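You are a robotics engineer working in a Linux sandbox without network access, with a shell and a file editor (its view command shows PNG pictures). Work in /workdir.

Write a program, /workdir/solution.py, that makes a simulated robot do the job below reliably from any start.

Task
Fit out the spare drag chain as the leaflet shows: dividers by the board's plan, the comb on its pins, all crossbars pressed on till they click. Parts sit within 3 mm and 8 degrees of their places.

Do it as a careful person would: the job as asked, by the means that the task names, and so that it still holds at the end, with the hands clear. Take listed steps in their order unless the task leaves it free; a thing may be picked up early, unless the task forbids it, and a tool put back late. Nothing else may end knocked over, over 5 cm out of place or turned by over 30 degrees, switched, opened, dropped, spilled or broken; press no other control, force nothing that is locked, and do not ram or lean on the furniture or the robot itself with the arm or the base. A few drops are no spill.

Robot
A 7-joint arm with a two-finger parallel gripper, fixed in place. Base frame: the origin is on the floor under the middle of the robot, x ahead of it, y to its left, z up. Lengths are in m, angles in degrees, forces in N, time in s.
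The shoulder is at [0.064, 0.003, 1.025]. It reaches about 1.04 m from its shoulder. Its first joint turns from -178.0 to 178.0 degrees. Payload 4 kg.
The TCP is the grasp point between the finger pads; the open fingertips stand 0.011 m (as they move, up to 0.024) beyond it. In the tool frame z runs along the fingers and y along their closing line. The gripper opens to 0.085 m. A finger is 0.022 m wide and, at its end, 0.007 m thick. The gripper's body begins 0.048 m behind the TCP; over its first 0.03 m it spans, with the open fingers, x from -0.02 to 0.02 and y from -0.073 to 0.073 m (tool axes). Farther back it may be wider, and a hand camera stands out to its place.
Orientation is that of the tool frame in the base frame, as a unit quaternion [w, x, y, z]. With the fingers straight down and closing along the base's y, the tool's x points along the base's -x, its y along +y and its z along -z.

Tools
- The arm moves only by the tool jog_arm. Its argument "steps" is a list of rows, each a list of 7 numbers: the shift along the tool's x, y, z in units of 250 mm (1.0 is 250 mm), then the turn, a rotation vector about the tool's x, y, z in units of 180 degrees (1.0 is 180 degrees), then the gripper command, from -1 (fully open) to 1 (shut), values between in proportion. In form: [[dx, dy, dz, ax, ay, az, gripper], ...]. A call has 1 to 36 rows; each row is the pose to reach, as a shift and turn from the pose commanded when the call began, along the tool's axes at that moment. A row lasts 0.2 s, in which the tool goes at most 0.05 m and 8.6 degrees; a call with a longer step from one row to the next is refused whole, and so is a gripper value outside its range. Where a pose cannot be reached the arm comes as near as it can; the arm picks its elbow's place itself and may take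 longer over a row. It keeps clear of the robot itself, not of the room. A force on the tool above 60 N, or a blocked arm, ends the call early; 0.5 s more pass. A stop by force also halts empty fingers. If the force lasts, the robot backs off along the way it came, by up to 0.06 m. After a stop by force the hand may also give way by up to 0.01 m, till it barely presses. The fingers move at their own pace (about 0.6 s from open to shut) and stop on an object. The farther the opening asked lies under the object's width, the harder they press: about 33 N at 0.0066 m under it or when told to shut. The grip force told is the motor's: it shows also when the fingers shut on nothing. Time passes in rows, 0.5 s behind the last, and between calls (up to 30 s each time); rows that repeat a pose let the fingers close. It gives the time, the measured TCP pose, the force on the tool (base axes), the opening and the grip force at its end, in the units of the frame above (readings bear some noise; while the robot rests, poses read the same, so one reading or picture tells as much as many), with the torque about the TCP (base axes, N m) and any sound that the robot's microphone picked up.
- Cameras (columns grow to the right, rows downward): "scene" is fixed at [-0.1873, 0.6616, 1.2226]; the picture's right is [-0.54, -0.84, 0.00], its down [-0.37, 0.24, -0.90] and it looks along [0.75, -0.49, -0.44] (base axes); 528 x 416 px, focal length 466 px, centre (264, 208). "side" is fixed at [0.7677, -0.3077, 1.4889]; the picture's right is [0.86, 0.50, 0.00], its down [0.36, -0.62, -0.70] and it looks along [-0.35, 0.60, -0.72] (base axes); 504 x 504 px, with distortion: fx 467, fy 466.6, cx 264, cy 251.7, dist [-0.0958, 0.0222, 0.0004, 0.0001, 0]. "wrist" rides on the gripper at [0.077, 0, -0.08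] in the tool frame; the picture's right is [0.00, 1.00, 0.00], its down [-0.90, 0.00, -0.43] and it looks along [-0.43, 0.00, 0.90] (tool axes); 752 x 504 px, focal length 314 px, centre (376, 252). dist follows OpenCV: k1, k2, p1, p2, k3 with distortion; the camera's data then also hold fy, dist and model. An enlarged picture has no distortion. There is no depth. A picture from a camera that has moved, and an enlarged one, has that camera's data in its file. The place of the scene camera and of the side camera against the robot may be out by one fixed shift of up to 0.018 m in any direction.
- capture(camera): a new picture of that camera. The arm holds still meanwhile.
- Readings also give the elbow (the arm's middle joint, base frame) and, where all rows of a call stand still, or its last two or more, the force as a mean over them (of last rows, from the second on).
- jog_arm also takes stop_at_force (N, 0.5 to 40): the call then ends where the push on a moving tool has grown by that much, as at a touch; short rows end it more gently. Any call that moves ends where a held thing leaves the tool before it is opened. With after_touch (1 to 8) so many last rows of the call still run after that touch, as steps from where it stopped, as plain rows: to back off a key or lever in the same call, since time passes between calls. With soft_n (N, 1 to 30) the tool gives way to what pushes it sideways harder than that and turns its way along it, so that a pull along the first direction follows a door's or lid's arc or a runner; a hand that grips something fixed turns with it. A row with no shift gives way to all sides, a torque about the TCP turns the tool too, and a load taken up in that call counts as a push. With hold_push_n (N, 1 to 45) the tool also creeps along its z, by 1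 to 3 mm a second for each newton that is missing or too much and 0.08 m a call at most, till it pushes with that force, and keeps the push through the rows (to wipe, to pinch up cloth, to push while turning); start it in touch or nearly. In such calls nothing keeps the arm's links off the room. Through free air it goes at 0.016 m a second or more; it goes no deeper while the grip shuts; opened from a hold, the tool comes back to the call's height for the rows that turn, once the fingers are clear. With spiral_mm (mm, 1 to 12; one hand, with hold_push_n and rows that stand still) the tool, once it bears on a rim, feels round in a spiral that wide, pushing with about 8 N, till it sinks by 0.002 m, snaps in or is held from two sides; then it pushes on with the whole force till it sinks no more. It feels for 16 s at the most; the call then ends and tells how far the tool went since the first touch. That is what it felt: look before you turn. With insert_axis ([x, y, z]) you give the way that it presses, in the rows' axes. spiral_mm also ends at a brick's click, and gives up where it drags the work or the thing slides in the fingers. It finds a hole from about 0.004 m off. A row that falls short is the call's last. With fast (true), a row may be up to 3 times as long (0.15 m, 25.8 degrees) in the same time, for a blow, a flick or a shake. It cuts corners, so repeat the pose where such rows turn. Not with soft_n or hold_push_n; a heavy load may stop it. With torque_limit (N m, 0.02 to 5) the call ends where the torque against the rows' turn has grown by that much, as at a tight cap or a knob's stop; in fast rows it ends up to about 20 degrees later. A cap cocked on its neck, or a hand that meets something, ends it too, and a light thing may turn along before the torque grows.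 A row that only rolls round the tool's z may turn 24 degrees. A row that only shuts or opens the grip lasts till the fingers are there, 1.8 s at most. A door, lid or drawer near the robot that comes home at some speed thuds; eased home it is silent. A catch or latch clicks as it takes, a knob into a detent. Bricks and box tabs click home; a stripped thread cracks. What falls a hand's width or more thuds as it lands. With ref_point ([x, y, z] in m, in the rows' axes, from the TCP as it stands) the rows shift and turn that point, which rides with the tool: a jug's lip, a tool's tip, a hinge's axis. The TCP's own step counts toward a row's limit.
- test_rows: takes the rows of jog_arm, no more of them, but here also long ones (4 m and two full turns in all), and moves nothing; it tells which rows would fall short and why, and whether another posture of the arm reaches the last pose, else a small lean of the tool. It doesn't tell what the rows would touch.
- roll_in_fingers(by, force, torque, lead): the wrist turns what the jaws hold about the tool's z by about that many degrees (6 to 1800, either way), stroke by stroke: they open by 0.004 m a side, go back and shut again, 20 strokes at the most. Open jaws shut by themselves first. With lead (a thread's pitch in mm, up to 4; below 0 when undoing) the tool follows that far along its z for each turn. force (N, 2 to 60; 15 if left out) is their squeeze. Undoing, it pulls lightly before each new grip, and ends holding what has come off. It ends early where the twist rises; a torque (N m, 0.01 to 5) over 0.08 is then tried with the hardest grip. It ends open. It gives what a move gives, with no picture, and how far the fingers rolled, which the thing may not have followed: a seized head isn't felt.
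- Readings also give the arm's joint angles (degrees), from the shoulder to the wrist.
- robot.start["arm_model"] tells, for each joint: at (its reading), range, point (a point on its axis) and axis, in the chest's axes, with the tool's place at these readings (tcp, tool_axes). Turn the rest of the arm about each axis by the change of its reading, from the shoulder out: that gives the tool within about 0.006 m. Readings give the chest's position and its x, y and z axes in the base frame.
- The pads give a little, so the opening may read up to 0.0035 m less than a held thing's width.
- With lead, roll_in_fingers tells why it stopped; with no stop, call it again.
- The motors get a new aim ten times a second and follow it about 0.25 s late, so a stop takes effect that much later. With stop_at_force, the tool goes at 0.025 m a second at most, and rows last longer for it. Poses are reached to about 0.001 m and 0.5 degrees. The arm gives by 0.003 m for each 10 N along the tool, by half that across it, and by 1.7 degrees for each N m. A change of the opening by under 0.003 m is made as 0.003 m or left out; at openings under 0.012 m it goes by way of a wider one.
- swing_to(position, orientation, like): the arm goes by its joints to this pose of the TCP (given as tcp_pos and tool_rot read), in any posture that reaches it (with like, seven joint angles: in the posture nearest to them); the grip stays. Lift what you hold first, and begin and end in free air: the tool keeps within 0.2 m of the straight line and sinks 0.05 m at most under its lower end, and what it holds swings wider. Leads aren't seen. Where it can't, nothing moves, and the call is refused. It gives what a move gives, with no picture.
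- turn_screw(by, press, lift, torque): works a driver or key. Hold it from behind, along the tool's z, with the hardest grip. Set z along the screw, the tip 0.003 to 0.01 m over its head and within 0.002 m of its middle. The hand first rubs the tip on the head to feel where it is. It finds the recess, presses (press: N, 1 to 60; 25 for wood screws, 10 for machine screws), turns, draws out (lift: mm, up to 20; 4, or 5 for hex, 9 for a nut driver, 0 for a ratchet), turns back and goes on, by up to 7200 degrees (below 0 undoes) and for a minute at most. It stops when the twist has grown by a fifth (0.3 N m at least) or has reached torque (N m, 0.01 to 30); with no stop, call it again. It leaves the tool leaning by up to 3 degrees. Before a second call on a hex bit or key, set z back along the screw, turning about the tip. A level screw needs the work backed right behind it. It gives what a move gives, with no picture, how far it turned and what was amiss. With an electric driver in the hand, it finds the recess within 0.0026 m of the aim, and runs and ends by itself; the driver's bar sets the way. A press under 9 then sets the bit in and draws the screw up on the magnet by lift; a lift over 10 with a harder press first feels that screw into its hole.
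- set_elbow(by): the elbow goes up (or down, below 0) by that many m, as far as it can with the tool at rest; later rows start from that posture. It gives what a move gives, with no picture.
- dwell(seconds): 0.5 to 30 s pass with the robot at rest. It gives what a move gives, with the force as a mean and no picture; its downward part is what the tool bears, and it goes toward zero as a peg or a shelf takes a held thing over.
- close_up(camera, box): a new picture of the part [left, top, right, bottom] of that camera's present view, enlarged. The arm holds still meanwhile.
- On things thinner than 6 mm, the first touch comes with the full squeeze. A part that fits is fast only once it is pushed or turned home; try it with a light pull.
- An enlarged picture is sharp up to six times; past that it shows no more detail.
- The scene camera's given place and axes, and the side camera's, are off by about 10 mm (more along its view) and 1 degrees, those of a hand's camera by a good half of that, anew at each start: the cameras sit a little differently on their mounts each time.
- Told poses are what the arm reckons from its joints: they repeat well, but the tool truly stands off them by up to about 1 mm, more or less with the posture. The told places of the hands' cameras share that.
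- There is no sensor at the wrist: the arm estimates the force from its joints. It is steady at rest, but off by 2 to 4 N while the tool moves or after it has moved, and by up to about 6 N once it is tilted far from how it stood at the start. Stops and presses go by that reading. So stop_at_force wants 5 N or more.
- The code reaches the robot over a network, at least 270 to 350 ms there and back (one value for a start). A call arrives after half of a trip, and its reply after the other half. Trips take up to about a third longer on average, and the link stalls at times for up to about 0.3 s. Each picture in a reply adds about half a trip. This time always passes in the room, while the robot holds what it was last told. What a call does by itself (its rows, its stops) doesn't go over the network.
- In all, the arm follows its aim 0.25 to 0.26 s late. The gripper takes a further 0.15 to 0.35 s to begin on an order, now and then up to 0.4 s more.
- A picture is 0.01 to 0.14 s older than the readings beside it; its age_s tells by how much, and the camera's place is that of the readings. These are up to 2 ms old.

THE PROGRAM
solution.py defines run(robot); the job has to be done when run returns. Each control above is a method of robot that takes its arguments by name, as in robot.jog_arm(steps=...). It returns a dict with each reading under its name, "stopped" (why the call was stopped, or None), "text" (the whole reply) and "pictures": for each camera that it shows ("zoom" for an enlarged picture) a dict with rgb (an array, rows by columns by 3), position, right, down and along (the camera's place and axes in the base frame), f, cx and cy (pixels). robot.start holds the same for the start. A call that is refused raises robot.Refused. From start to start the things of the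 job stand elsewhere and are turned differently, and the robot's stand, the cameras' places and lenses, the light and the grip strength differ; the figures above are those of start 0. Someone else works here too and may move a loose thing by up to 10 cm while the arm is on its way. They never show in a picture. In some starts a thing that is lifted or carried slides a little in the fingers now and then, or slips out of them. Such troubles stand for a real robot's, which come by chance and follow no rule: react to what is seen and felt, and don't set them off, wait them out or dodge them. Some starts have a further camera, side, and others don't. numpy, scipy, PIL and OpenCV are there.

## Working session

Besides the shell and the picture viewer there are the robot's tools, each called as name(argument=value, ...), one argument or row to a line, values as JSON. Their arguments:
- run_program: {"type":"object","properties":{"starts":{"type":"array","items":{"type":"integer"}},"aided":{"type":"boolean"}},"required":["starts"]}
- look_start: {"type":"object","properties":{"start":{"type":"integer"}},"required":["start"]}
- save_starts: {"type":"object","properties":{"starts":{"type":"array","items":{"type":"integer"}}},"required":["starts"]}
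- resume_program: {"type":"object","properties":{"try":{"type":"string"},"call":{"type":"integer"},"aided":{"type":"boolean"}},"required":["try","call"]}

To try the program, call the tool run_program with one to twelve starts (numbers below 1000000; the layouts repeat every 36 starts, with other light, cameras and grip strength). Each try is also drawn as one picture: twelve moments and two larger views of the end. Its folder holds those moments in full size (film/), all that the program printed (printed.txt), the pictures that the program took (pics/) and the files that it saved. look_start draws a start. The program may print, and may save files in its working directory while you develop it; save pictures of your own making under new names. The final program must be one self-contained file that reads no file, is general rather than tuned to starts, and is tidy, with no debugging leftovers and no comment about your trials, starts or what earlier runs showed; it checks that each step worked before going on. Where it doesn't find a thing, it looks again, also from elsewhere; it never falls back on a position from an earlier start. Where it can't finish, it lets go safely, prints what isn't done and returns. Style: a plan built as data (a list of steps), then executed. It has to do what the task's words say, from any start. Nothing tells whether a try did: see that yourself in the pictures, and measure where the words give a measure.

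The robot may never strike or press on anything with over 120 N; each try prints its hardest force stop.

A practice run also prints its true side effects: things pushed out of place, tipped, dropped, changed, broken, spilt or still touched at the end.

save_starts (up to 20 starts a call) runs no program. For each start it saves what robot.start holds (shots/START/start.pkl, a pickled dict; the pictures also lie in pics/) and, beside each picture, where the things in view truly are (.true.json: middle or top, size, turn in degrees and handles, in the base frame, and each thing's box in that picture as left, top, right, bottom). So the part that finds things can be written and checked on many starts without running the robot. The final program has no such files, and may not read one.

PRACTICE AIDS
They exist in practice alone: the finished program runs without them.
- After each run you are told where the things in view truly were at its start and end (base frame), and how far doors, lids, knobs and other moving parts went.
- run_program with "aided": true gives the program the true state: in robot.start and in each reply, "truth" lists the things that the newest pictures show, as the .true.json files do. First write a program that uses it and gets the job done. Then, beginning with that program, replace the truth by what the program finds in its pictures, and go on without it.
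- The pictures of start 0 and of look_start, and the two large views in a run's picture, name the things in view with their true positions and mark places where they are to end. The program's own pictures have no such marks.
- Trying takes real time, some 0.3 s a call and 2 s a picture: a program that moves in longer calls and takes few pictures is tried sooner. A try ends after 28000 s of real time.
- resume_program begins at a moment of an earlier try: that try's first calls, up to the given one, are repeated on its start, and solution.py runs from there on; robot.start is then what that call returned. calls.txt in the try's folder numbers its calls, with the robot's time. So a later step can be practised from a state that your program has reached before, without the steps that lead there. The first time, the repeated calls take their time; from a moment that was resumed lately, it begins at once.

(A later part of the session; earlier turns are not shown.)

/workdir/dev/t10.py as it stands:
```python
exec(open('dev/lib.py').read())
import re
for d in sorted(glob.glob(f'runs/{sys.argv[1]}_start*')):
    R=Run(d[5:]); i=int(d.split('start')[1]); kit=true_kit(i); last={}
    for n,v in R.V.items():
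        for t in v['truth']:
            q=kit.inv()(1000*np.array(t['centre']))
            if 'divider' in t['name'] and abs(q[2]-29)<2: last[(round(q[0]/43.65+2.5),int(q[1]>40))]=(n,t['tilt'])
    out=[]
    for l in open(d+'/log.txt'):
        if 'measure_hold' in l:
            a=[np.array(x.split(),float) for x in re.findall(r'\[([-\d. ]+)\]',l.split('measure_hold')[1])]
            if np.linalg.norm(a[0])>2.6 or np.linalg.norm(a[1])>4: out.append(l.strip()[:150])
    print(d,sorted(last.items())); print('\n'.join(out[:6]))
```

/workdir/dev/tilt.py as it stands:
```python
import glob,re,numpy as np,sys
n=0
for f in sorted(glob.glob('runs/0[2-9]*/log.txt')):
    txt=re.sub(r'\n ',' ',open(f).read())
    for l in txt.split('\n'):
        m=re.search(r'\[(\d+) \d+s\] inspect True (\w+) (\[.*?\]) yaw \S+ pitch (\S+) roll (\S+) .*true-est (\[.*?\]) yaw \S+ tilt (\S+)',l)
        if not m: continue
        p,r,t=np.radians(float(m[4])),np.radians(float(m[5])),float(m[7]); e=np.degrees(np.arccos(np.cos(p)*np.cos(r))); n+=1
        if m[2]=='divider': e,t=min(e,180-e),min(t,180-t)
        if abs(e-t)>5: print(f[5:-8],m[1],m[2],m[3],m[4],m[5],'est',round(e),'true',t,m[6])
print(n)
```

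run_program(
  starts=[134,137,138,139,141,112,113,117,125,128,143,108],
  aided=true,
)

```text
start 134: the program ran to its end; ended at 915 s after 468 calls; force stops 0; side effects: none; picture: runs/034_start134/film.png
truly, at the start (base frame, m): yellow divider middle [0.407, 0.626, 0.764], turned -45.0 degrees; yellow divider middle [0.371, 0.661, 0.764], turned -45.0 degrees; yellow divider middle [0.346, 0.566, 0.764], turned -45.0 degrees; yellow divider middle [0.311, 0.601, 0.764], turned -45.0 degrees; yellow divider middle [0.286, 0.506, 0.764], turned -45.0 degrees; yellow divider middle [0.251, 0.541, 0.764], turned -45.0 degrees; strain relief comb middle [0.361, 0.334, 0.762], turned 25.0 degrees; blue crossbar middle [0.689, 0.315, 0.754], turned -45.0 degrees; blue crossbar middle [0.718, 0.286, 0.754], turned -45.0 degrees; blue crossbar middle [0.757, 0.204, 0.751], turned 9.0 degrees; blue crossbar middle [0.523, 0.156, 0.751], turned -150.0 degrees; blue crossbar middle [0.645, 0.184, 0.754], turned 83.0 degrees; blue crossbar middle [0.591, 0.089, 0.753], turned -68.0 degrees; chain kit board middle [0.495, 0.41, 0.748], turned -45.0 degrees; spare drag chain middle [0.523, 0.438, 0.775], turned -45.0 degrees
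truly, at the end (base frame, m): yellow divider middle [0.515, 0.462, 0.778], turned -46.0 degrees; yellow divider middle [0.439, 0.508, 0.778], turned -45.0 degrees; yellow divider middle [0.592, 0.353, 0.778], turned -45.0 degrees; yellow divider middle [0.531, 0.415, 0.778], turned -45.0 degrees; yellow divider middle [0.454, 0.524, 0.778], turned -45.0 degrees; yellow divider middle [0.608, 0.369, 0.778], turned -45.0 degrees; strain relief comb middle [0.418, 0.544, 0.778], turned 135.0 degrees; blue crossbar middle [0.539, 0.423, 0.801], turned -45.0 degrees; blue crossbar middle [0.57, 0.392, 0.801], turned -44.0 degrees; blue crossbar middle [0.6, 0.362, 0.801], turned -45.0 degrees; blue crossbar middle [0.446, 0.516, 0.801], turned 135.0 degrees; blue crossbar middle [0.508, 0.454, 0.801], turned 135.0 degrees; blue crossbar middle [0.477, 0.485, 0.801], turned -45.0 degrees; spare drag chain middle [0.523, 0.439, 0.775], turned -45.0 degrees; chain kit board middle [0.495, 0.41, 0.748], turned -45.0 degrees; chain leaflet middle [0.714, 0.637, 0.873], turned -35.0 degrees
The drag chain is fitted out.

start 137: the program ran to its end; ended at 929 s after 477 calls; force stops 0; side effects: none; picture: runs/034_start137/film.png
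truly, at the start (base frame, m): yellow divider middle [0.407, 0.555, 0.764], turned -45.0 degrees; yellow divider middle [0.371, 0.59, 0.764], turned -45.0 degrees; yellow divider middle [0.346, 0.495, 0.764], turned -45.0 degrees; yellow divider middle [0.311, 0.53, 0.764], turned -45.0 degrees; yellow divider middle [0.286, 0.435, 0.764], turned -45.0 degrees; yellow divider middle [0.251, 0.47, 0.764], turned -45.0 degrees; strain relief comb middle [0.325, 0.38, 0.762], turned 0.0 degrees; blue crossbar middle [0.741, 0.28, 0.754], turned -72.0 degrees; blue crossbar middle [0.73, 0.179, 0.754], turned 64.0 degrees; blue crossbar middle [0.801, 0.201, 0.754], turned 4.0 degrees; blue crossbar middle [0.598, 0.152, 0.754], turned -45.0 degrees; blue crossbar middle [0.626, 0.124, 0.754], turned -45.0 degrees; blue crossbar middle [0.664, 0.001, 0.745], turned -75.0 degrees
truly, at the end (base frame, m): yellow divider middle [0.516, 0.391, 0.778], turned -45.0 degrees; yellow divider middle [0.439, 0.437, 0.778], turned -45.0 degrees; yellow divider middle [0.593, 0.283, 0.778], turned -45.0 degrees; yellow divider middle [0.531, 0.345, 0.778], turned -45.0 degrees; yellow divider middle [0.455, 0.453, 0.778], turned -45.0 degrees; yellow divider middle [0.608, 0.299, 0.778], turned -44.0 degrees; strain relief comb middle [0.418, 0.473, 0.778], turned -45.0 degrees; blue crossbar middle [0.57, 0.322, 0.801], turned -45.0 degrees; blue crossbar middle [0.539, 0.352, 0.801], turned 135.0 degrees; blue crossbar middle [0.601, 0.291, 0.801], turned -45.0 degrees; blue crossbar middle [0.446, 0.445, 0.801], turned -45.0 degrees; blue crossbar middle [0.477, 0.414, 0.801], turned -45.0 degrees; blue crossbar middle [0.508, 0.383, 0.801], turned -45.0 degrees; spare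 drag chain middle [0.524, 0.368, 0.775], turned -45.0 degrees; chain kit board middle [0.495, 0.339, 0.748], turned -45.0 degrees; chain leaflet middle [0.753, 0.561, 0.873], turned -57.0 degrees
Trying again: the crossbar is no longer where it was.
The drag chain is fitted out.

start 138: the program ran to its end; ended at 867 s after 450 calls; force stops 0; side effects: none; picture: runs/034_start138/film.png
truly, at the start (base frame, m): yellow divider middle [0.371, 0.661, 0.764], turned -45.0 degrees; yellow divider middle [0.336, 0.696, 0.764], turned -45.0 degrees; yellow divider middle [0.311, 0.601, 0.764], turned -45.0 degrees; yellow divider middle [0.276, 0.636, 0.764], turned -45.0 degrees; yellow divider middle [0.251, 0.541, 0.764], turned -45.0 degrees; yellow divider middle [0.216, 0.576, 0.764], turned -45.0 degrees; strain relief comb middle [0.235, 0.439, 0.759], turned 124.0 degrees; blue crossbar middle [0.654, 0.35, 0.754], turned -45.0 degrees; blue crossbar middle [0.682, 0.322, 0.754], turned -45.0 degrees; blue crossbar middle [0.713, 0.234, 0.751], turned -76.0 degrees; blue crossbar middle [0.472, 0.213, 0.753], turned 113.0 degrees; blue crossbar middle [0.57, 0.209, 0.754], turned -9.0 degrees; blue crossbar middle [0.637, 0.158, 0.752], turned -147.0 degrees; chain kit board middle [0.46, 0.445, 0.748], turned -45.0 degrees; spare drag chain middle [0.488, 0.474, 0.775], turned -45.0 degrees
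truly, at the end (base frame, m): yellow divider middle [0.481, 0.497, 0.778], turned -45.0 degrees; yellow divider middle [0.403, 0.543, 0.778], turned -45.0 degrees; yellow divider middle [0.558, 0.389, 0.778], turned -45.0 degrees; yellow divider middle [0.496, 0.45, 0.778], turned -44.0 degrees; yellow divider middle [0.419, 0.559, 0.778], turned -45.0 degrees; yellow divider middle [0.573, 0.405, 0.778], turned -45.0 degrees; strain relief comb middle [0.383, 0.579, 0.778], turned 135.0 degrees; blue crossbar middle [0.504, 0.459, 0.801], turned -45.0 degrees; blue crossbar middle [0.565, 0.397, 0.801], turned -45.0 degrees; blue crossbar middle [0.534, 0.428, 0.801], turned -45.0 degrees; blue crossbar middle [0.411, 0.551, 0.801], turned 135.0 degrees; blue crossbar middle [0.442, 0.52, 0.801], turned -45.0 degrees; blue crossbar middle [0.473, 0.489, 0.801], turned -45.0 degrees; spare drag chain middle [0.488, 0.474, 0.775], turned -45.0 degrees; chain kit board middle [0.46, 0.446, 0.748], turned -45.0 degrees; chain leaflet middle [0.681, 0.626, 0.873], turned -40.0 degrees
The drag chain is fitted out.

start 139: the program ran to its end; ended at 1048 s after 536 calls; force stops 0; side effects: none; picture: runs/034_start139/film.png
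truly, at the start (base frame, m): yellow divider middle [0.194, 0.626, 0.764], turned -45.0 degrees; yellow divider middle [0.159, 0.661, 0.764], turned -45.0 degrees; yellow divider middle [0.134, 0.566, 0.764], turned -45.0 degrees; yellow divider middle [0.099, 0.601, 0.764], turned -45.0 degrees; yellow divider middle [0.074, 0.506, 0.764], turned -45.0 degrees; yellow divider middle [0.039, 0.541, 0.764], turned -45.0 degrees; strain relief comb middle [0.16, 0.461, 0.762], turned 42.0 degrees; blue crossbar middle [0.477, 0.315, 0.754], turned -45.0 degrees; blue crossbar middle [0.506, 0.286, 0.754], turned -45.0 degrees; blue crossbar middle [0.534, 0.258, 0.754], turned -45.0 degrees; blue crossbar middle [0.313, 0.194, 0.754], turned 149.0 degrees; blue crossbar middle [0.349, 0.134, 0.754], turned 89.0 degrees; blue crossbar middle [0.578, 0.236, 0.745], turned 149.0 degrees; green hose plug middle [0.644, 0.213, 0.747], turned -45.0 degrees; green hose plug middle [0.677, 0.18, 0.747], turned -45.0 degrees; red hose plug middle [0.708, 0.149, 0.747], turned -45.0 degrees
truly, at the end (base frame, m): yellow divider middle [0.304, 0.462, 0.778], turned -45.0 degrees; yellow divider middle [0.226, 0.508, 0.778], turned -45.0 degrees; yellow divider middle [0.38, 0.354, 0.778], turned -46.0 degrees; yellow divider middle [0.319, 0.416, 0.778], turned -45.0 degrees; yellow divider middle [0.242, 0.523, 0.778], turned -45.0 degrees; yellow divider middle [0.396, 0.369, 0.778], turned -45.0 degrees; strain relief comb middle [0.206, 0.544, 0.778], turned -45.0 degrees; blue crossbar middle [0.296, 0.454, 0.801], turned -44.0 degrees; blue crossbar middle [0.388, 0.362, 0.801], turned -46.0 degrees; blue crossbar middle [0.327, 0.423, 0.801], turned -45.0 degrees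; blue crossbar middle [0.265, 0.485, 0.801], turned 135.0 degrees; blue crossbar middle [0.234, 0.516, 0.801], turned 135.0 degrees; blue crossbar middle [0.358, 0.392, 0.801], turned 135.0 degrees; spare drag chain middle [0.311, 0.439, 0.775], turned -45.0 degrees; chain kit board middle [0.283, 0.41, 0.748], turned -45.0 degrees; chain leaflet middle [0.593, 0.546, 0.873], turned -37.0 degrees
The drag chain is fitted out.

start 141: the program ran to its end; ended at 1052 s after 534 calls; force stops 0; side effects: none; picture: runs/034_start141/film.png
truly, at the start (base frame, m): yellow divider middle [0.301, 0.59, 0.764], turned -45.0 degrees; yellow divider middle [0.265, 0.626, 0.764], turned -45.0 degrees; yellow divider middle [0.24, 0.53, 0.764], turned -45.0 degrees; yellow divider middle [0.205, 0.566, 0.764], turned -45.0 degrees; yellow divider middle [0.18, 0.47, 0.764], turned -45.0 degrees; yellow divider middle [0.145, 0.506, 0.764], turned -45.0 degrees; strain relief comb middle [0.313, 0.344, 0.762], turned 171.0 degrees; blue crossbar middle [0.571, 0.26, 0.754], turned 140.0 degrees; blue crossbar middle [0.612, 0.251, 0.754], turned -45.0 degrees; blue crossbar middle [0.652, 0.174, 0.751], turned -75.0 degrees; blue crossbar middle [0.397, 0.21, 0.754], turned -119.0 degrees; blue crossbar middle [0.52, 0.159, 0.754], turned -45.0 degrees; blue crossbar middle [0.545, 0.078, 0.751], turned 151.0 degrees; green hose plug middle [0.75, 0.177, 0.747], turned -45.0 degrees; green hose plug middle [0.783, 0.145, 0.747], turned -45.0 degrees; red hose plug middle [0.814, 0.114, 0.747], turned -45.0 degrees
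truly, at the end (base frame, m): yellow divider middle [0.41, 0.427, 0.778], turned -45.0 degrees; yellow divider middle [0.333, 0.473, 0.778], turned -45.0 degrees; yellow divider middle [0.487, 0.318, 0.778], turned -45.0 degrees; yellow divider middle [0.425, 0.38, 0.778], turned -45.0 degrees; yellow divider middle [0.348, 0.488, 0.778], turned -45.0 degrees; yellow divider middle [0.503, 0.334, 0.778], turned -45.0 degrees; strain relief comb middle [0.312, 0.509, 0.778], turned 135.0 degrees; blue crossbar middle [0.464, 0.357, 0.801], turned 135.0 degrees; blue crossbar middle [0.494, 0.326, 0.801], turned -45.0 degrees; blue crossbar middle [0.402, 0.419, 0.801], turned -44.0 degrees; blue crossbar middle [0.34, 0.48, 0.801], turned 135.0 degrees; blue crossbar middle [0.433, 0.388, 0.801], turned -45.0 degrees; blue crossbar middle [0.371, 0.449, 0.801], turned 135.0 degrees; spare drag chain middle [0.417, 0.403, 0.775], turned -45.0 degrees; chain kit board middle [0.389, 0.375, 0.748], turned -45.0 degrees; chain leaflet middle [0.621, 0.598, 0.873], turned -49.0 degrees
Trying again: a divider slipped out of the fingers.
Trying again: the crossbar is no longer where it was.
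The drag chain is fitted out.

start 112: the program ran to its end; ended at 899 s after 474 calls; force stops 0; side effects: none; picture: runs/034_start112/film.png
truly, at the start (base frame, m): yellow divider middle [0.407, 0.626, 0.764], turned -45.0 degrees; yellow divider middle [0.371, 0.661, 0.764], turned -45.0 degrees; yellow divider middle [0.346, 0.566, 0.764], turned -45.0 degrees; yellow divider middle [0.311, 0.601, 0.764], turned -45.0 degrees; yellow divider middle [0.286, 0.506, 0.764], turned -45.0 degrees; yellow divider middle [0.251, 0.541, 0.764], turned -45.0 degrees; strain relief comb middle [0.332, 0.491, 0.762], turned 158.0 degrees; blue crossbar middle [0.689, 0.315, 0.754], turned -45.0 degrees; blue crossbar middle [0.718, 0.286, 0.754], turned -45.0 degrees; blue crossbar middle [0.761, 0.196, 0.745], turned 120.0 degrees; blue crossbar middle [0.624, 0.238, 0.754], turned 104.0 degrees; blue crossbar middle [0.568, 0.112, 0.753], turned -7.0 degrees; blue crossbar middle [0.702, 0.111, 0.745], turned 121.0 degrees
truly, at the end (base frame, m): yellow divider middle [0.516, 0.462, 0.778], turned -45.0 degrees; yellow divider middle [0.439, 0.508, 0.778], turned -45.0 degrees; yellow divider middle [0.593, 0.354, 0.778], turned -46.0 degrees; yellow divider middle [0.531, 0.416, 0.778], turned -45.0 degrees; yellow divider middle [0.454, 0.523, 0.778], turned -45.0 degrees; yellow divider middle [0.609, 0.369, 0.778], turned -45.0 degrees; strain relief comb middle [0.419, 0.544, 0.778], turned 135.0 degrees; blue crossbar middle [0.539, 0.423, 0.801], turned -45.0 degrees; blue crossbar middle [0.57, 0.392, 0.801], turned -45.0 degrees; blue crossbar middle [0.601, 0.361, 0.801], turned 135.0 degrees; blue crossbar middle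 [0.477, 0.485, 0.801], turned 135.0 degrees; blue crossbar middle [0.446, 0.516, 0.801], turned 135.0 degrees; blue crossbar middle [0.508, 0.454, 0.801], turned 135.0 degrees; spare drag chain middle [0.524, 0.439, 0.775], turned -45.0 degrees; chain kit board middle [0.495, 0.41, 0.748], turned -45.0 degrees; chain leaflet middle [0.637, 0.701, 0.873], turned -40.0 degrees
The drag chain is fitted out.

start 113: the program ran to its end; ended at 866 s after 479 calls; force stops 0; side effects: none; picture: runs/034_start113/film.png
truly, at the start (base frame, m): yellow divider middle [0.407, 0.626, 0.764], turned -45.0 degrees; yellow divider middle [0.371, 0.661, 0.764], turned -45.0 degrees; yellow divider middle [0.346, 0.566, 0.764], turned -45.0 degrees; yellow divider middle [0.311, 0.601, 0.764], turned -45.0 degrees; yellow divider middle [0.286, 0.506, 0.764], turned -45.0 degrees; yellow divider middle [0.251, 0.541, 0.764], turned -45.0 degrees; strain relief comb middle [0.293, 0.38, 0.759], turned -23.0 degrees; blue crossbar middle [0.689, 0.315, 0.754], turned -45.0 degrees; blue crossbar middle [0.718, 0.286, 0.754], turned -45.0 degrees; blue crossbar middle [0.753, 0.154, 0.745], turned -139.0 degrees; blue crossbar middle [0.549, 0.26, 0.754], turned -58.0 degrees; blue crossbar middle [0.626, 0.194, 0.754], turned -45.0 degrees; blue crossbar middle [0.583, 0.102, 0.753], turned -76.0 degrees
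truly, at the end (base frame, m): yellow divider middle [0.516, 0.462, 0.778], turned -45.0 degrees; yellow divider middle [0.439, 0.508, 0.778], turned -45.0 degrees; yellow divider middle [0.593, 0.354, 0.778], turned -45.0 degrees; yellow divider middle [0.531, 0.415, 0.778], turned -45.0 degrees; yellow divider middle [0.455, 0.523, 0.778], turned -46.0 degrees; yellow divider middle [0.608, 0.369, 0.778], turned -45.0 degrees; strain relief comb middle [0.418, 0.544, 0.778], turned -45.0 degrees; blue crossbar middle [0.539, 0.423, 0.801], turned -45.0 degrees; blue crossbar middle [0.601, 0.362, 0.801], turned -44.0 degrees; blue crossbar middle [0.57, 0.392, 0.801], turned -45.0 degrees; blue crossbar middle [0.477, 0.485, 0.801], turned -45.0 degrees; blue crossbar middle [0.508, 0.454, 0.801], turned -45.0 degrees; blue crossbar middle [0.446, 0.516, 0.801], turned -45.0 degrees; spare drag chain middle [0.524, 0.439, 0.775], turned -45.0 degrees; chain kit board middle [0.495, 0.41, 0.748], turned -45.0 degrees; chain leaflet middle [0.7, 0.61, 0.873], turned -47.0 degrees
The drag chain is fitted out.

start 117: the program ran to its end; ended at 1155 s after 573 calls; force stops 0; side effects: none; picture: runs/034_start117/film.png
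truly, at the start (base frame, m): yellow divider middle [0.23, 0.661, 0.764], turned -45.0 degrees; yellow divider middle [0.194, 0.696, 0.764], turned -45.0 degrees; yellow divider middle [0.17, 0.601, 0.764], turned -45.0 degrees; yellow divider middle [0.134, 0.636, 0.764], turned -45.0 degrees; yellow divider middle [0.11, 0.541, 0.764], turned -45.0 degrees; yellow divider middle [0.074, 0.576, 0.764], turned -45.0 degrees; strain relief comb middle [0.175, 0.351, 0.758], turned -173.0 degrees; blue crossbar middle [0.513, 0.35, 0.754], turned -45.0 degrees; blue crossbar middle [0.615, 0.403, 0.745], turned -134.0 degrees; blue crossbar middle [0.598, 0.283, 0.754], turned -171.0 degrees; blue crossbar middle [0.389, 0.277, 0.754], turned 59.0 degrees; blue crossbar middle [0.449, 0.23, 0.754], turned -45.0 degrees; blue crossbar middle [0.496, 0.216, 0.754], turned -45.0 degrees; chain kit board middle [0.318, 0.445, 0.748], turned -45.0 degrees; spare drag chain middle [0.346, 0.474, 0.775], turned -45.0 degrees
truly, at the end (base frame, m): yellow divider middle [0.34, 0.497, 0.778], turned -45.0 degrees; yellow divider middle [0.262, 0.543, 0.778], turned -45.0 degrees; yellow divider middle [0.416, 0.389, 0.778], turned -45.0 degrees; yellow divider middle [0.355, 0.451, 0.778], turned -45.0 degrees; yellow divider middle [0.278, 0.559, 0.778], turned -45.0 degrees; yellow divider middle [0.432, 0.405, 0.778], turned -45.0 degrees; strain relief comb middle [0.242, 0.579, 0.778], turned 135.0 degrees; blue crossbar middle [0.362, 0.459, 0.801], turned -45.0 degrees; blue crossbar middle [0.424, 0.397, 0.801], turned 135.0 degrees; blue crossbar middle [0.393, 0.428, 0.801], turned -45.0 degrees; blue crossbar middle [0.27, 0.551, 0.801], turned -46.0 degrees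; blue crossbar middle [0.301, 0.52, 0.801], turned -45.0 degrees; blue crossbar middle [0.331, 0.489, 0.801], turned -45.0 degrees; spare drag chain middle [0.347, 0.474, 0.775], turned -45.0 degrees; chain kit board middle [0.318, 0.446, 0.748], turned -45.0 degrees; chain leaflet middle [0.457, 0.756, 0.873], turned -50.0 degrees
Trying again: a divider slipped out of the fingers.
Trying again: the crossbar is no longer where it was.
The drag chain is fitted out.

start 125: the program ran to its end; ended at 1024 s after 508 calls; force stops 0; side effects: none; picture: runs/034_start125/film.png
truly, at the start (base frame, m): yellow divider middle [0.371, 0.59, 0.764], turned -45.0 degrees; yellow divider middle [0.336, 0.626, 0.764], turned -45.0 degrees; yellow divider middle [0.311, 0.53, 0.764], turned -45.0 degrees; yellow divider middle [0.276, 0.566, 0.764], turned -45.0 degrees; yellow divider middle [0.251, 0.47, 0.764], turned -45.0 degrees; yellow divider middle [0.216, 0.506, 0.764], turned -45.0 degrees; strain relief comb middle [0.332, 0.357, 0.762], turned 141.0 degrees; blue crossbar middle [0.636, 0.25, 0.754], turned -77.0 degrees; blue crossbar middle [0.76, 0.319, 0.751], turned -11.0 degrees; blue crossbar middle [0.757, 0.205, 0.751], turned 10.0 degrees; blue crossbar middle [0.562, 0.187, 0.754], turned -45.0 degrees; blue crossbar middle [0.59, 0.159, 0.754], turned -45.0 degrees; blue crossbar middle [0.628, 0.109, 0.754], turned 0.0 degrees
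truly, at the end (base frame, m): yellow divider middle [0.481, 0.427, 0.778], turned -45.0 degrees; yellow divider middle [0.403, 0.473, 0.778], turned -45.0 degrees; yellow divider middle [0.558, 0.319, 0.778], turned -45.0 degrees; yellow divider middle [0.496, 0.38, 0.778], turned -45.0 degrees; yellow divider middle [0.419, 0.488, 0.778], turned -45.0 degrees; yellow divider middle [0.573, 0.334, 0.778], turned -44.0 degrees; strain relief comb middle [0.383, 0.509, 0.778], turned 135.0 degrees; blue crossbar middle [0.504, 0.388, 0.801], turned -45.0 degrees; blue crossbar middle [0.565, 0.326, 0.801], turned 135.0 degrees; blue crossbar middle [0.534, 0.357, 0.801], turned -45.0 degrees; blue crossbar middle [0.411, 0.48, 0.801], turned -45.0 degrees; blue crossbar middle [0.442, 0.45, 0.801], turned -45.0 degrees; blue crossbar middle [0.473, 0.419, 0.801], turned 135.0 degrees; spare drag chain middle [0.488, 0.403, 0.775], turned -45.0 degrees; chain kit board middle [0.46, 0.375, 0.748], turned -45.0 degrees; chain leaflet middle [0.619, 0.637, 0.873], turned -52.0 degrees
The drag chain is fitted out.

start 128: the program ran to its end; ended at 970 s after 502 calls; force stops 0; side effects: none; picture: runs/034_start128/film.png
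truly, at the start (base frame, m): yellow divider middle [0.58, 0.305, 0.764], turned -90.0 degrees; yellow divider middle [0.58, 0.355, 0.764], turned -90.0 degrees; yellow divider middle [0.495, 0.305, 0.764], turned -90.0 degrees; yellow divider middle [0.495, 0.355, 0.764], turned -90.0 degrees; yellow divider middle [0.41, 0.305, 0.764], turned -90.0 degrees; yellow divider middle [0.41, 0.355, 0.764], turned -90.0 degrees; strain relief comb middle [0.354, 0.123, 0.762], turned -85.0 degrees; blue crossbar middle [0.603, -0.11, 0.754], turned 79.0 degrees; blue crossbar middle [0.56, -0.155, 0.754], turned -90.0 degrees; blue crossbar middle [0.568, -0.228, 0.752], turned -55.0 degrees; blue crossbar middle [0.382, -0.061, 0.754], turned 94.0 degrees; blue crossbar middle [0.43, -0.155, 0.754], turned -90.0 degrees; blue crossbar middle [0.387, -0.279, 0.745], turned -125.0 degrees; spare drag chain middle [0.53, 0.09, 0.775], turned -90.0 degrees; chain kit board middle [0.49, 0.09, 0.748], turned -90.0 degrees; chain leaflet middle [0.797, 0.167, 0.873], turned -99.0 degrees
truly, at the end (base frame, m): yellow divider middle [0.541, 0.112, 0.778], turned -90.0 degrees; yellow divider middle [0.519, 0.199, 0.778], turned -90.0 degrees; yellow divider middle [0.519, -0.019, 0.778], turned -90.0 degrees; yellow divider middle [0.519, 0.068, 0.778], turned -90.0 degrees; yellow divider middle [0.541, 0.199, 0.778], turned -91.0 degrees; yellow divider middle [0.541, -0.019, 0.778], turned -90.0 degrees; strain relief comb middle [0.53, 0.239, 0.778], turned -90.0 degrees; blue crossbar middle [0.53, 0.025, 0.801], turned 90.0 degrees; blue crossbar middle [0.53, 0.068, 0.801], turned -90.0 degrees; blue crossbar middle [0.53, -0.019, 0.801], turned -90.0 degrees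; blue crossbar middle [0.53, 0.199, 0.801], turned 90.0 degrees; blue crossbar middle [0.53, 0.156, 0.801], turned -90.0 degrees; blue crossbar middle [0.53, 0.112, 0.801], turned -90.0 degrees; spare drag chain middle [0.53, 0.09, 0.775], turned -90.0 degrees; chain kit board middle [0.49, 0.09, 0.748], turned -90.0 degrees; chain leaflet middle [0.797, 0.167, 0.873], turned -99.0 degrees
The drag chain is fitted out.

start 143: the program ran to its end; ended at 991 s after 509 calls; force stops 0; side effects: none; picture: runs/034_start143/film.png
truly, at the start (base frame, m): yellow divider middle [0.442, 0.59, 0.764], turned -45.0 degrees; yellow divider middle [0.407, 0.626, 0.764], turned -45.0 degrees; yellow divider middle [0.382, 0.53, 0.764], turned -45.0 degrees; yellow divider middle [0.346, 0.566, 0.764], turned -45.0 degrees; yellow divider middle [0.322, 0.47, 0.764], turned -45.0 degrees; yellow divider middle [0.286, 0.506, 0.764], turned -45.0 degrees; strain relief comb middle [0.402, 0.333, 0.762], turned -137.0 degrees; blue crossbar middle [0.779, 0.357, 0.748], turned 138.0 degrees; blue crossbar middle [0.722, 0.248, 0.754], turned -107.0 degrees; blue crossbar middle [0.813, 0.135, 0.745], turned -132.0 degrees; blue crossbar middle [0.639, 0.211, 0.754], turned 144.0 degrees; blue crossbar middle [0.661, 0.159, 0.754], turned -45.0 degrees; blue crossbar middle [0.752, 0.077, 0.745], turned 82.0 degrees
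truly, at the end (base frame, m): yellow divider middle [0.552, 0.426, 0.778], turned -46.0 degrees; yellow divider middle [0.474, 0.472, 0.778], turned -45.0 degrees; yellow divider middle [0.628, 0.318, 0.778], turned -45.0 degrees; yellow divider middle [0.567, 0.38, 0.778], turned -44.0 degrees; yellow divider middle [0.49, 0.487, 0.778], turned -45.0 degrees; yellow divider middle [0.644, 0.334, 0.778], turned -45.0 degrees; strain relief comb middle [0.453, 0.508, 0.778], turned 135.0 degrees; blue crossbar middle [0.636, 0.326, 0.801], turned 135.0 degrees; blue crossbar middle [0.574, 0.388, 0.801], turned -45.0 degrees; blue crossbar middle [0.605, 0.357, 0.801], turned -45.0 degrees; blue crossbar middle [0.482, 0.48, 0.801], turned 136.0 degrees; blue crossbar middle [0.513, 0.449, 0.801], turned -45.0 degrees; blue crossbar middle [0.543, 0.419, 0.801], turned 135.0 degrees; spare drag chain middle [0.559, 0.403, 0.775], turned -45.0 degrees; chain kit board middle [0.531, 0.375, 0.748], turned -45.0 degrees; chain leaflet middle [0.78, 0.579, 0.873], turned -53.0 degrees
The drag chain is fitted out.

start 108: the program ran to its end; ended at 831 s after 439 calls; force stops 0; side effects: none; picture: runs/034_start108/film.png
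truly, at the start (base frame, m): yellow divider middle [0.407, 0.555, 0.764], turned -45.0 degrees; yellow divider middle [0.371, 0.59, 0.764], turned -45.0 degrees; yellow divider middle [0.346, 0.495, 0.764], turned -45.0 degrees; yellow divider middle [0.311, 0.53, 0.764], turned -45.0 degrees; yellow divider middle [0.286, 0.435, 0.764], turned -45.0 degrees; yellow divider middle [0.251, 0.47, 0.764], turned -45.0 degrees; strain relief comb middle [0.32, 0.261, 0.753], turned -169.0 degrees; blue crossbar middle [0.689, 0.244, 0.754], turned -45.0 degrees; blue crossbar middle [0.718, 0.216, 0.754], turned -45.0 degrees; blue crossbar middle [0.773, 0.108, 0.745], turned -77.0 degrees; blue crossbar middle [0.584, 0.198, 0.754], turned -135.0 degrees; blue crossbar middle [0.663, 0.14, 0.754], turned -2.0 degrees; blue crossbar middle [0.646, 0.016, 0.751], turned -115.0 degrees
truly, at the end (base frame, m): yellow divider middle [0.516, 0.392, 0.778], turned -45.0 degrees; yellow divider middle [0.439, 0.438, 0.778], turned -45.0 degrees; yellow divider middle [0.593, 0.283, 0.778], turned -45.0 degrees; yellow divider middle [0.532, 0.345, 0.778], turned -45.0 degrees; yellow divider middle [0.455, 0.453, 0.778], turned -45.0 degrees; yellow divider middle [0.609, 0.298, 0.778], turned -45.0 degrees; strain relief comb middle [0.418, 0.473, 0.778], turned 135.0 degrees; blue crossbar middle [0.539, 0.352, 0.801], turned -45.0 degrees; blue crossbar middle [0.57, 0.322, 0.801], turned -45.0 degrees; blue crossbar middle [0.601, 0.291, 0.801], turned -45.0 degrees; blue crossbar middle [0.446, 0.445, 0.801], turned 135.0 degrees; blue crossbar middle [0.508, 0.383, 0.801], turned 135.0 degrees; blue crossbar middle [0.477, 0.414, 0.801], turned -44.0 degrees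; spare drag chain middle [0.524, 0.368, 0.775], turned -45.0 degrees; chain kit board middle [0.495, 0.34, 0.748], turned -45.0 degrees; chain leaflet middle [0.711, 0.561, 0.873], turned -42.0 degrees
The drag chain is fitted out.
```

```bash
cd /workdir; python3 dev/t10.py 034 | cut -c1-150; python3 dev/tilt.py | grep "^03[1-4]" | grep -v 031_start35; grep -c "REACH" runs/034*/log.txt | grep -v ":0"; grep -h "inspect False" runs/034*/log.txt | cut -c1-100; for d in runs/034*; do echo $d $(grep -h "^.*leaflet" $d/log.txt | awk '{print $4}') cells $(grep -h " cells " $d/log.txt | awk '{print $4}') grasps $(grep -c "grasp cost" $d/log.txt) minmerit $(grep -h "is_seen_in\|pick " $d/log.txt | sed 's/.*merit \([0-9.]*\).*/\1/' | sort -n | head -3); done
```

```text
runs/034_start108 [((0, 0), (438, 0)), ((0, 1), (438, 0)), ((2, 1), (438, 0)), ((3, 0), (438, 0)), ((5, 0), (438, 0)), ((5, 1), (438, 0))]

runs/034_start112 [((0, 0), (473, 0)), ((0, 1), (473, 0)), ((2, 1), (473, 0)), ((3, 0), (473, 0)), ((5, 0), (473, 0)), ((5, 1), (473, 0))]

runs/034_start113 [((0, 0), (478, 0)), ((0, 1), (478, 0)), ((2, 1), (478, 0)), ((3, 0), (478, 0)), ((5, 0), (478, 0)), ((5, 1), (478, 0))]

runs/034_start117 [((0, 0), (572, 0)), ((0, 1), (572, 0)), ((2, 1), (572, 0)), ((3, 0), (572, 0)), ((5, 0), (572, 0)), ((5, 1), (572, 0))]

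runs/034_start125 [((0, 0), (507, 0)), ((0, 1), (507, 0)), ((2, 1), (507, 0)), ((3, 0), (507, 0)), ((5, 0), (507, 0)), ((5, 1), (507, 0))]

runs/034_start128 [((0, 0), (501, 0)), ((0, 1), (501, 0)), ((2, 1), (501, 0)), ((3, 0), (501, 0)), ((5, 0), (501, 0)), ((5, 1), (501, 0))]

runs/034_start134 [((0, 0), (467, 0)), ((0, 1), (467, 0)), ((2, 1), (467, 0)), ((3, 0), (467, 0)), ((5, 0), (467, 0)), ((5, 1), (467, 0))]

runs/034_start137 [((0, 0), (476, 0)), ((0, 1), (476, 0)), ((2, 1), (476, 0)), ((3, 0), (476, 0)), ((5, 0), (476, 0)), ((5, 1), (476, 0))]

runs/034_start138 [((0, 0), (449, 0)), ((0, 1), (449, 0)), ((2, 1), (449, 0)), ((3, 0), (449, 0)), ((5, 0), (449, 0)), ((5, 1), (449, 0))]

runs/034_start139 [((0, 0), (535, 0)), ((0, 1), (535, 0)), ((2, 1), (535, 0)), ((3, 0), (535, 0)), ((5, 0), (535, 0)), ((5, 1), (535, 0))]

runs/034_start141 [((0, 0), (533, 0)), ((0, 1), (533, 0)), ((2, 1), (533, 0)), ((3, 0), (533, 0)), ((5, 0), (533, 0)), ((5, 1), (533, 0))]

runs/034_start143 [((0, 0), (508, 0)), ((0, 1), (508, 0)), ((2, 1), (508, 0)), ((3, 0), (508, 0)), ((5, 0), (508, 0)), ((5, 1), (508, 0))]

031_start14 422 crossbar [17.8 39.2 53.7] -0.0 0.0 est 0 true 31.0 [ 0.5 -1.1  1.1]
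034_start112 257 crossbar [212.5 -31.2   5.3] 5.3 2.6 est 6 true 0.0 [ 1.5  0.7 -0.4]
034_start141 278 crossbar [320.6 -99.4   1. ] 4.7 12.1 est 13 true 20.0 [-0.1 -0.4  0.6]
runs/034_start108 0.54 cells YY...YY...YY grasps 13 minmerit 0.80 0.83 0.83
runs/034_start112 0.54 cells YY...YY...YY grasps 13 minmerit 0.71 0.75 0.75
runs/034_start113 0.59 cells YY...YY...YY grasps 13 minmerit 0.81 0.81 0.81
runs/034_start117 0.52 cells YY...YY...YY grasps 16 minmerit 0.00 0.73 0.76
runs/034_start125 0.55 cells YY...YY...YY grasps 15 minmerit 0.70 0.72 0.73
runs/034_start128 0.64 cells YY...YY...YY grasps 13 minmerit 0.74 0.76 0.77
runs/034_start134 0.55 cells YY...YY...YY grasps 14 minmerit 0.76 0.76 0.77
runs/034_start137 0.62 cells YY...YY...YY grasps 15 minmerit 0.00 0.84 0.84
runs/034_start138 0.54 cells YY...YY...YY grasps 13 minmerit 0.69 0.77 0.79
runs/034_start139 0.49 cells YY...YY...YY grasps 13 minmerit 0.80 0.80 0.80
runs/034_start141 0.53 cells Y?...YY...YY grasps 15 minmerit 0.00 0.81 0.82
runs/034_start143 0.54 cells YY...YY...YY grasps 15 minmerit 0.54 0.80 0.85
```

```bash
cd /workdir && ls && cat build.sh && wc -l src/* && ls runs | tail -15
```

```text
build.sh
dev
final.py
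pics
runs
shots
solution.py
src
start0
tab.py
cat src/[a-z]_*.py > final.py; if [ "$1" = final ]; then cp final.py solution.py; else cat final.py dev/hook.py $@ > solution.py; fi; python3 -c "import ast;ast.parse(open('solution.py').read())"
  147 src/a_head.py
  156 src/b_model.py
   53 src/c_view.py
  157 src/d_kit.py
  201 src/e_parts.py
   78 src/f_hand.py
  112 src/g_arm.py
  284 src/h_bench.py
  194 src/i_planner.py
  320 src/j_job.py
   37 src/z_run.py
 1739 total
032_start25
033_start24
033_start25
034_start108
034_start112
034_start113
034_start117
034_start125
034_start128
034_start134
034_start137
034_start138
034_start139
034_start141
034_start143
```

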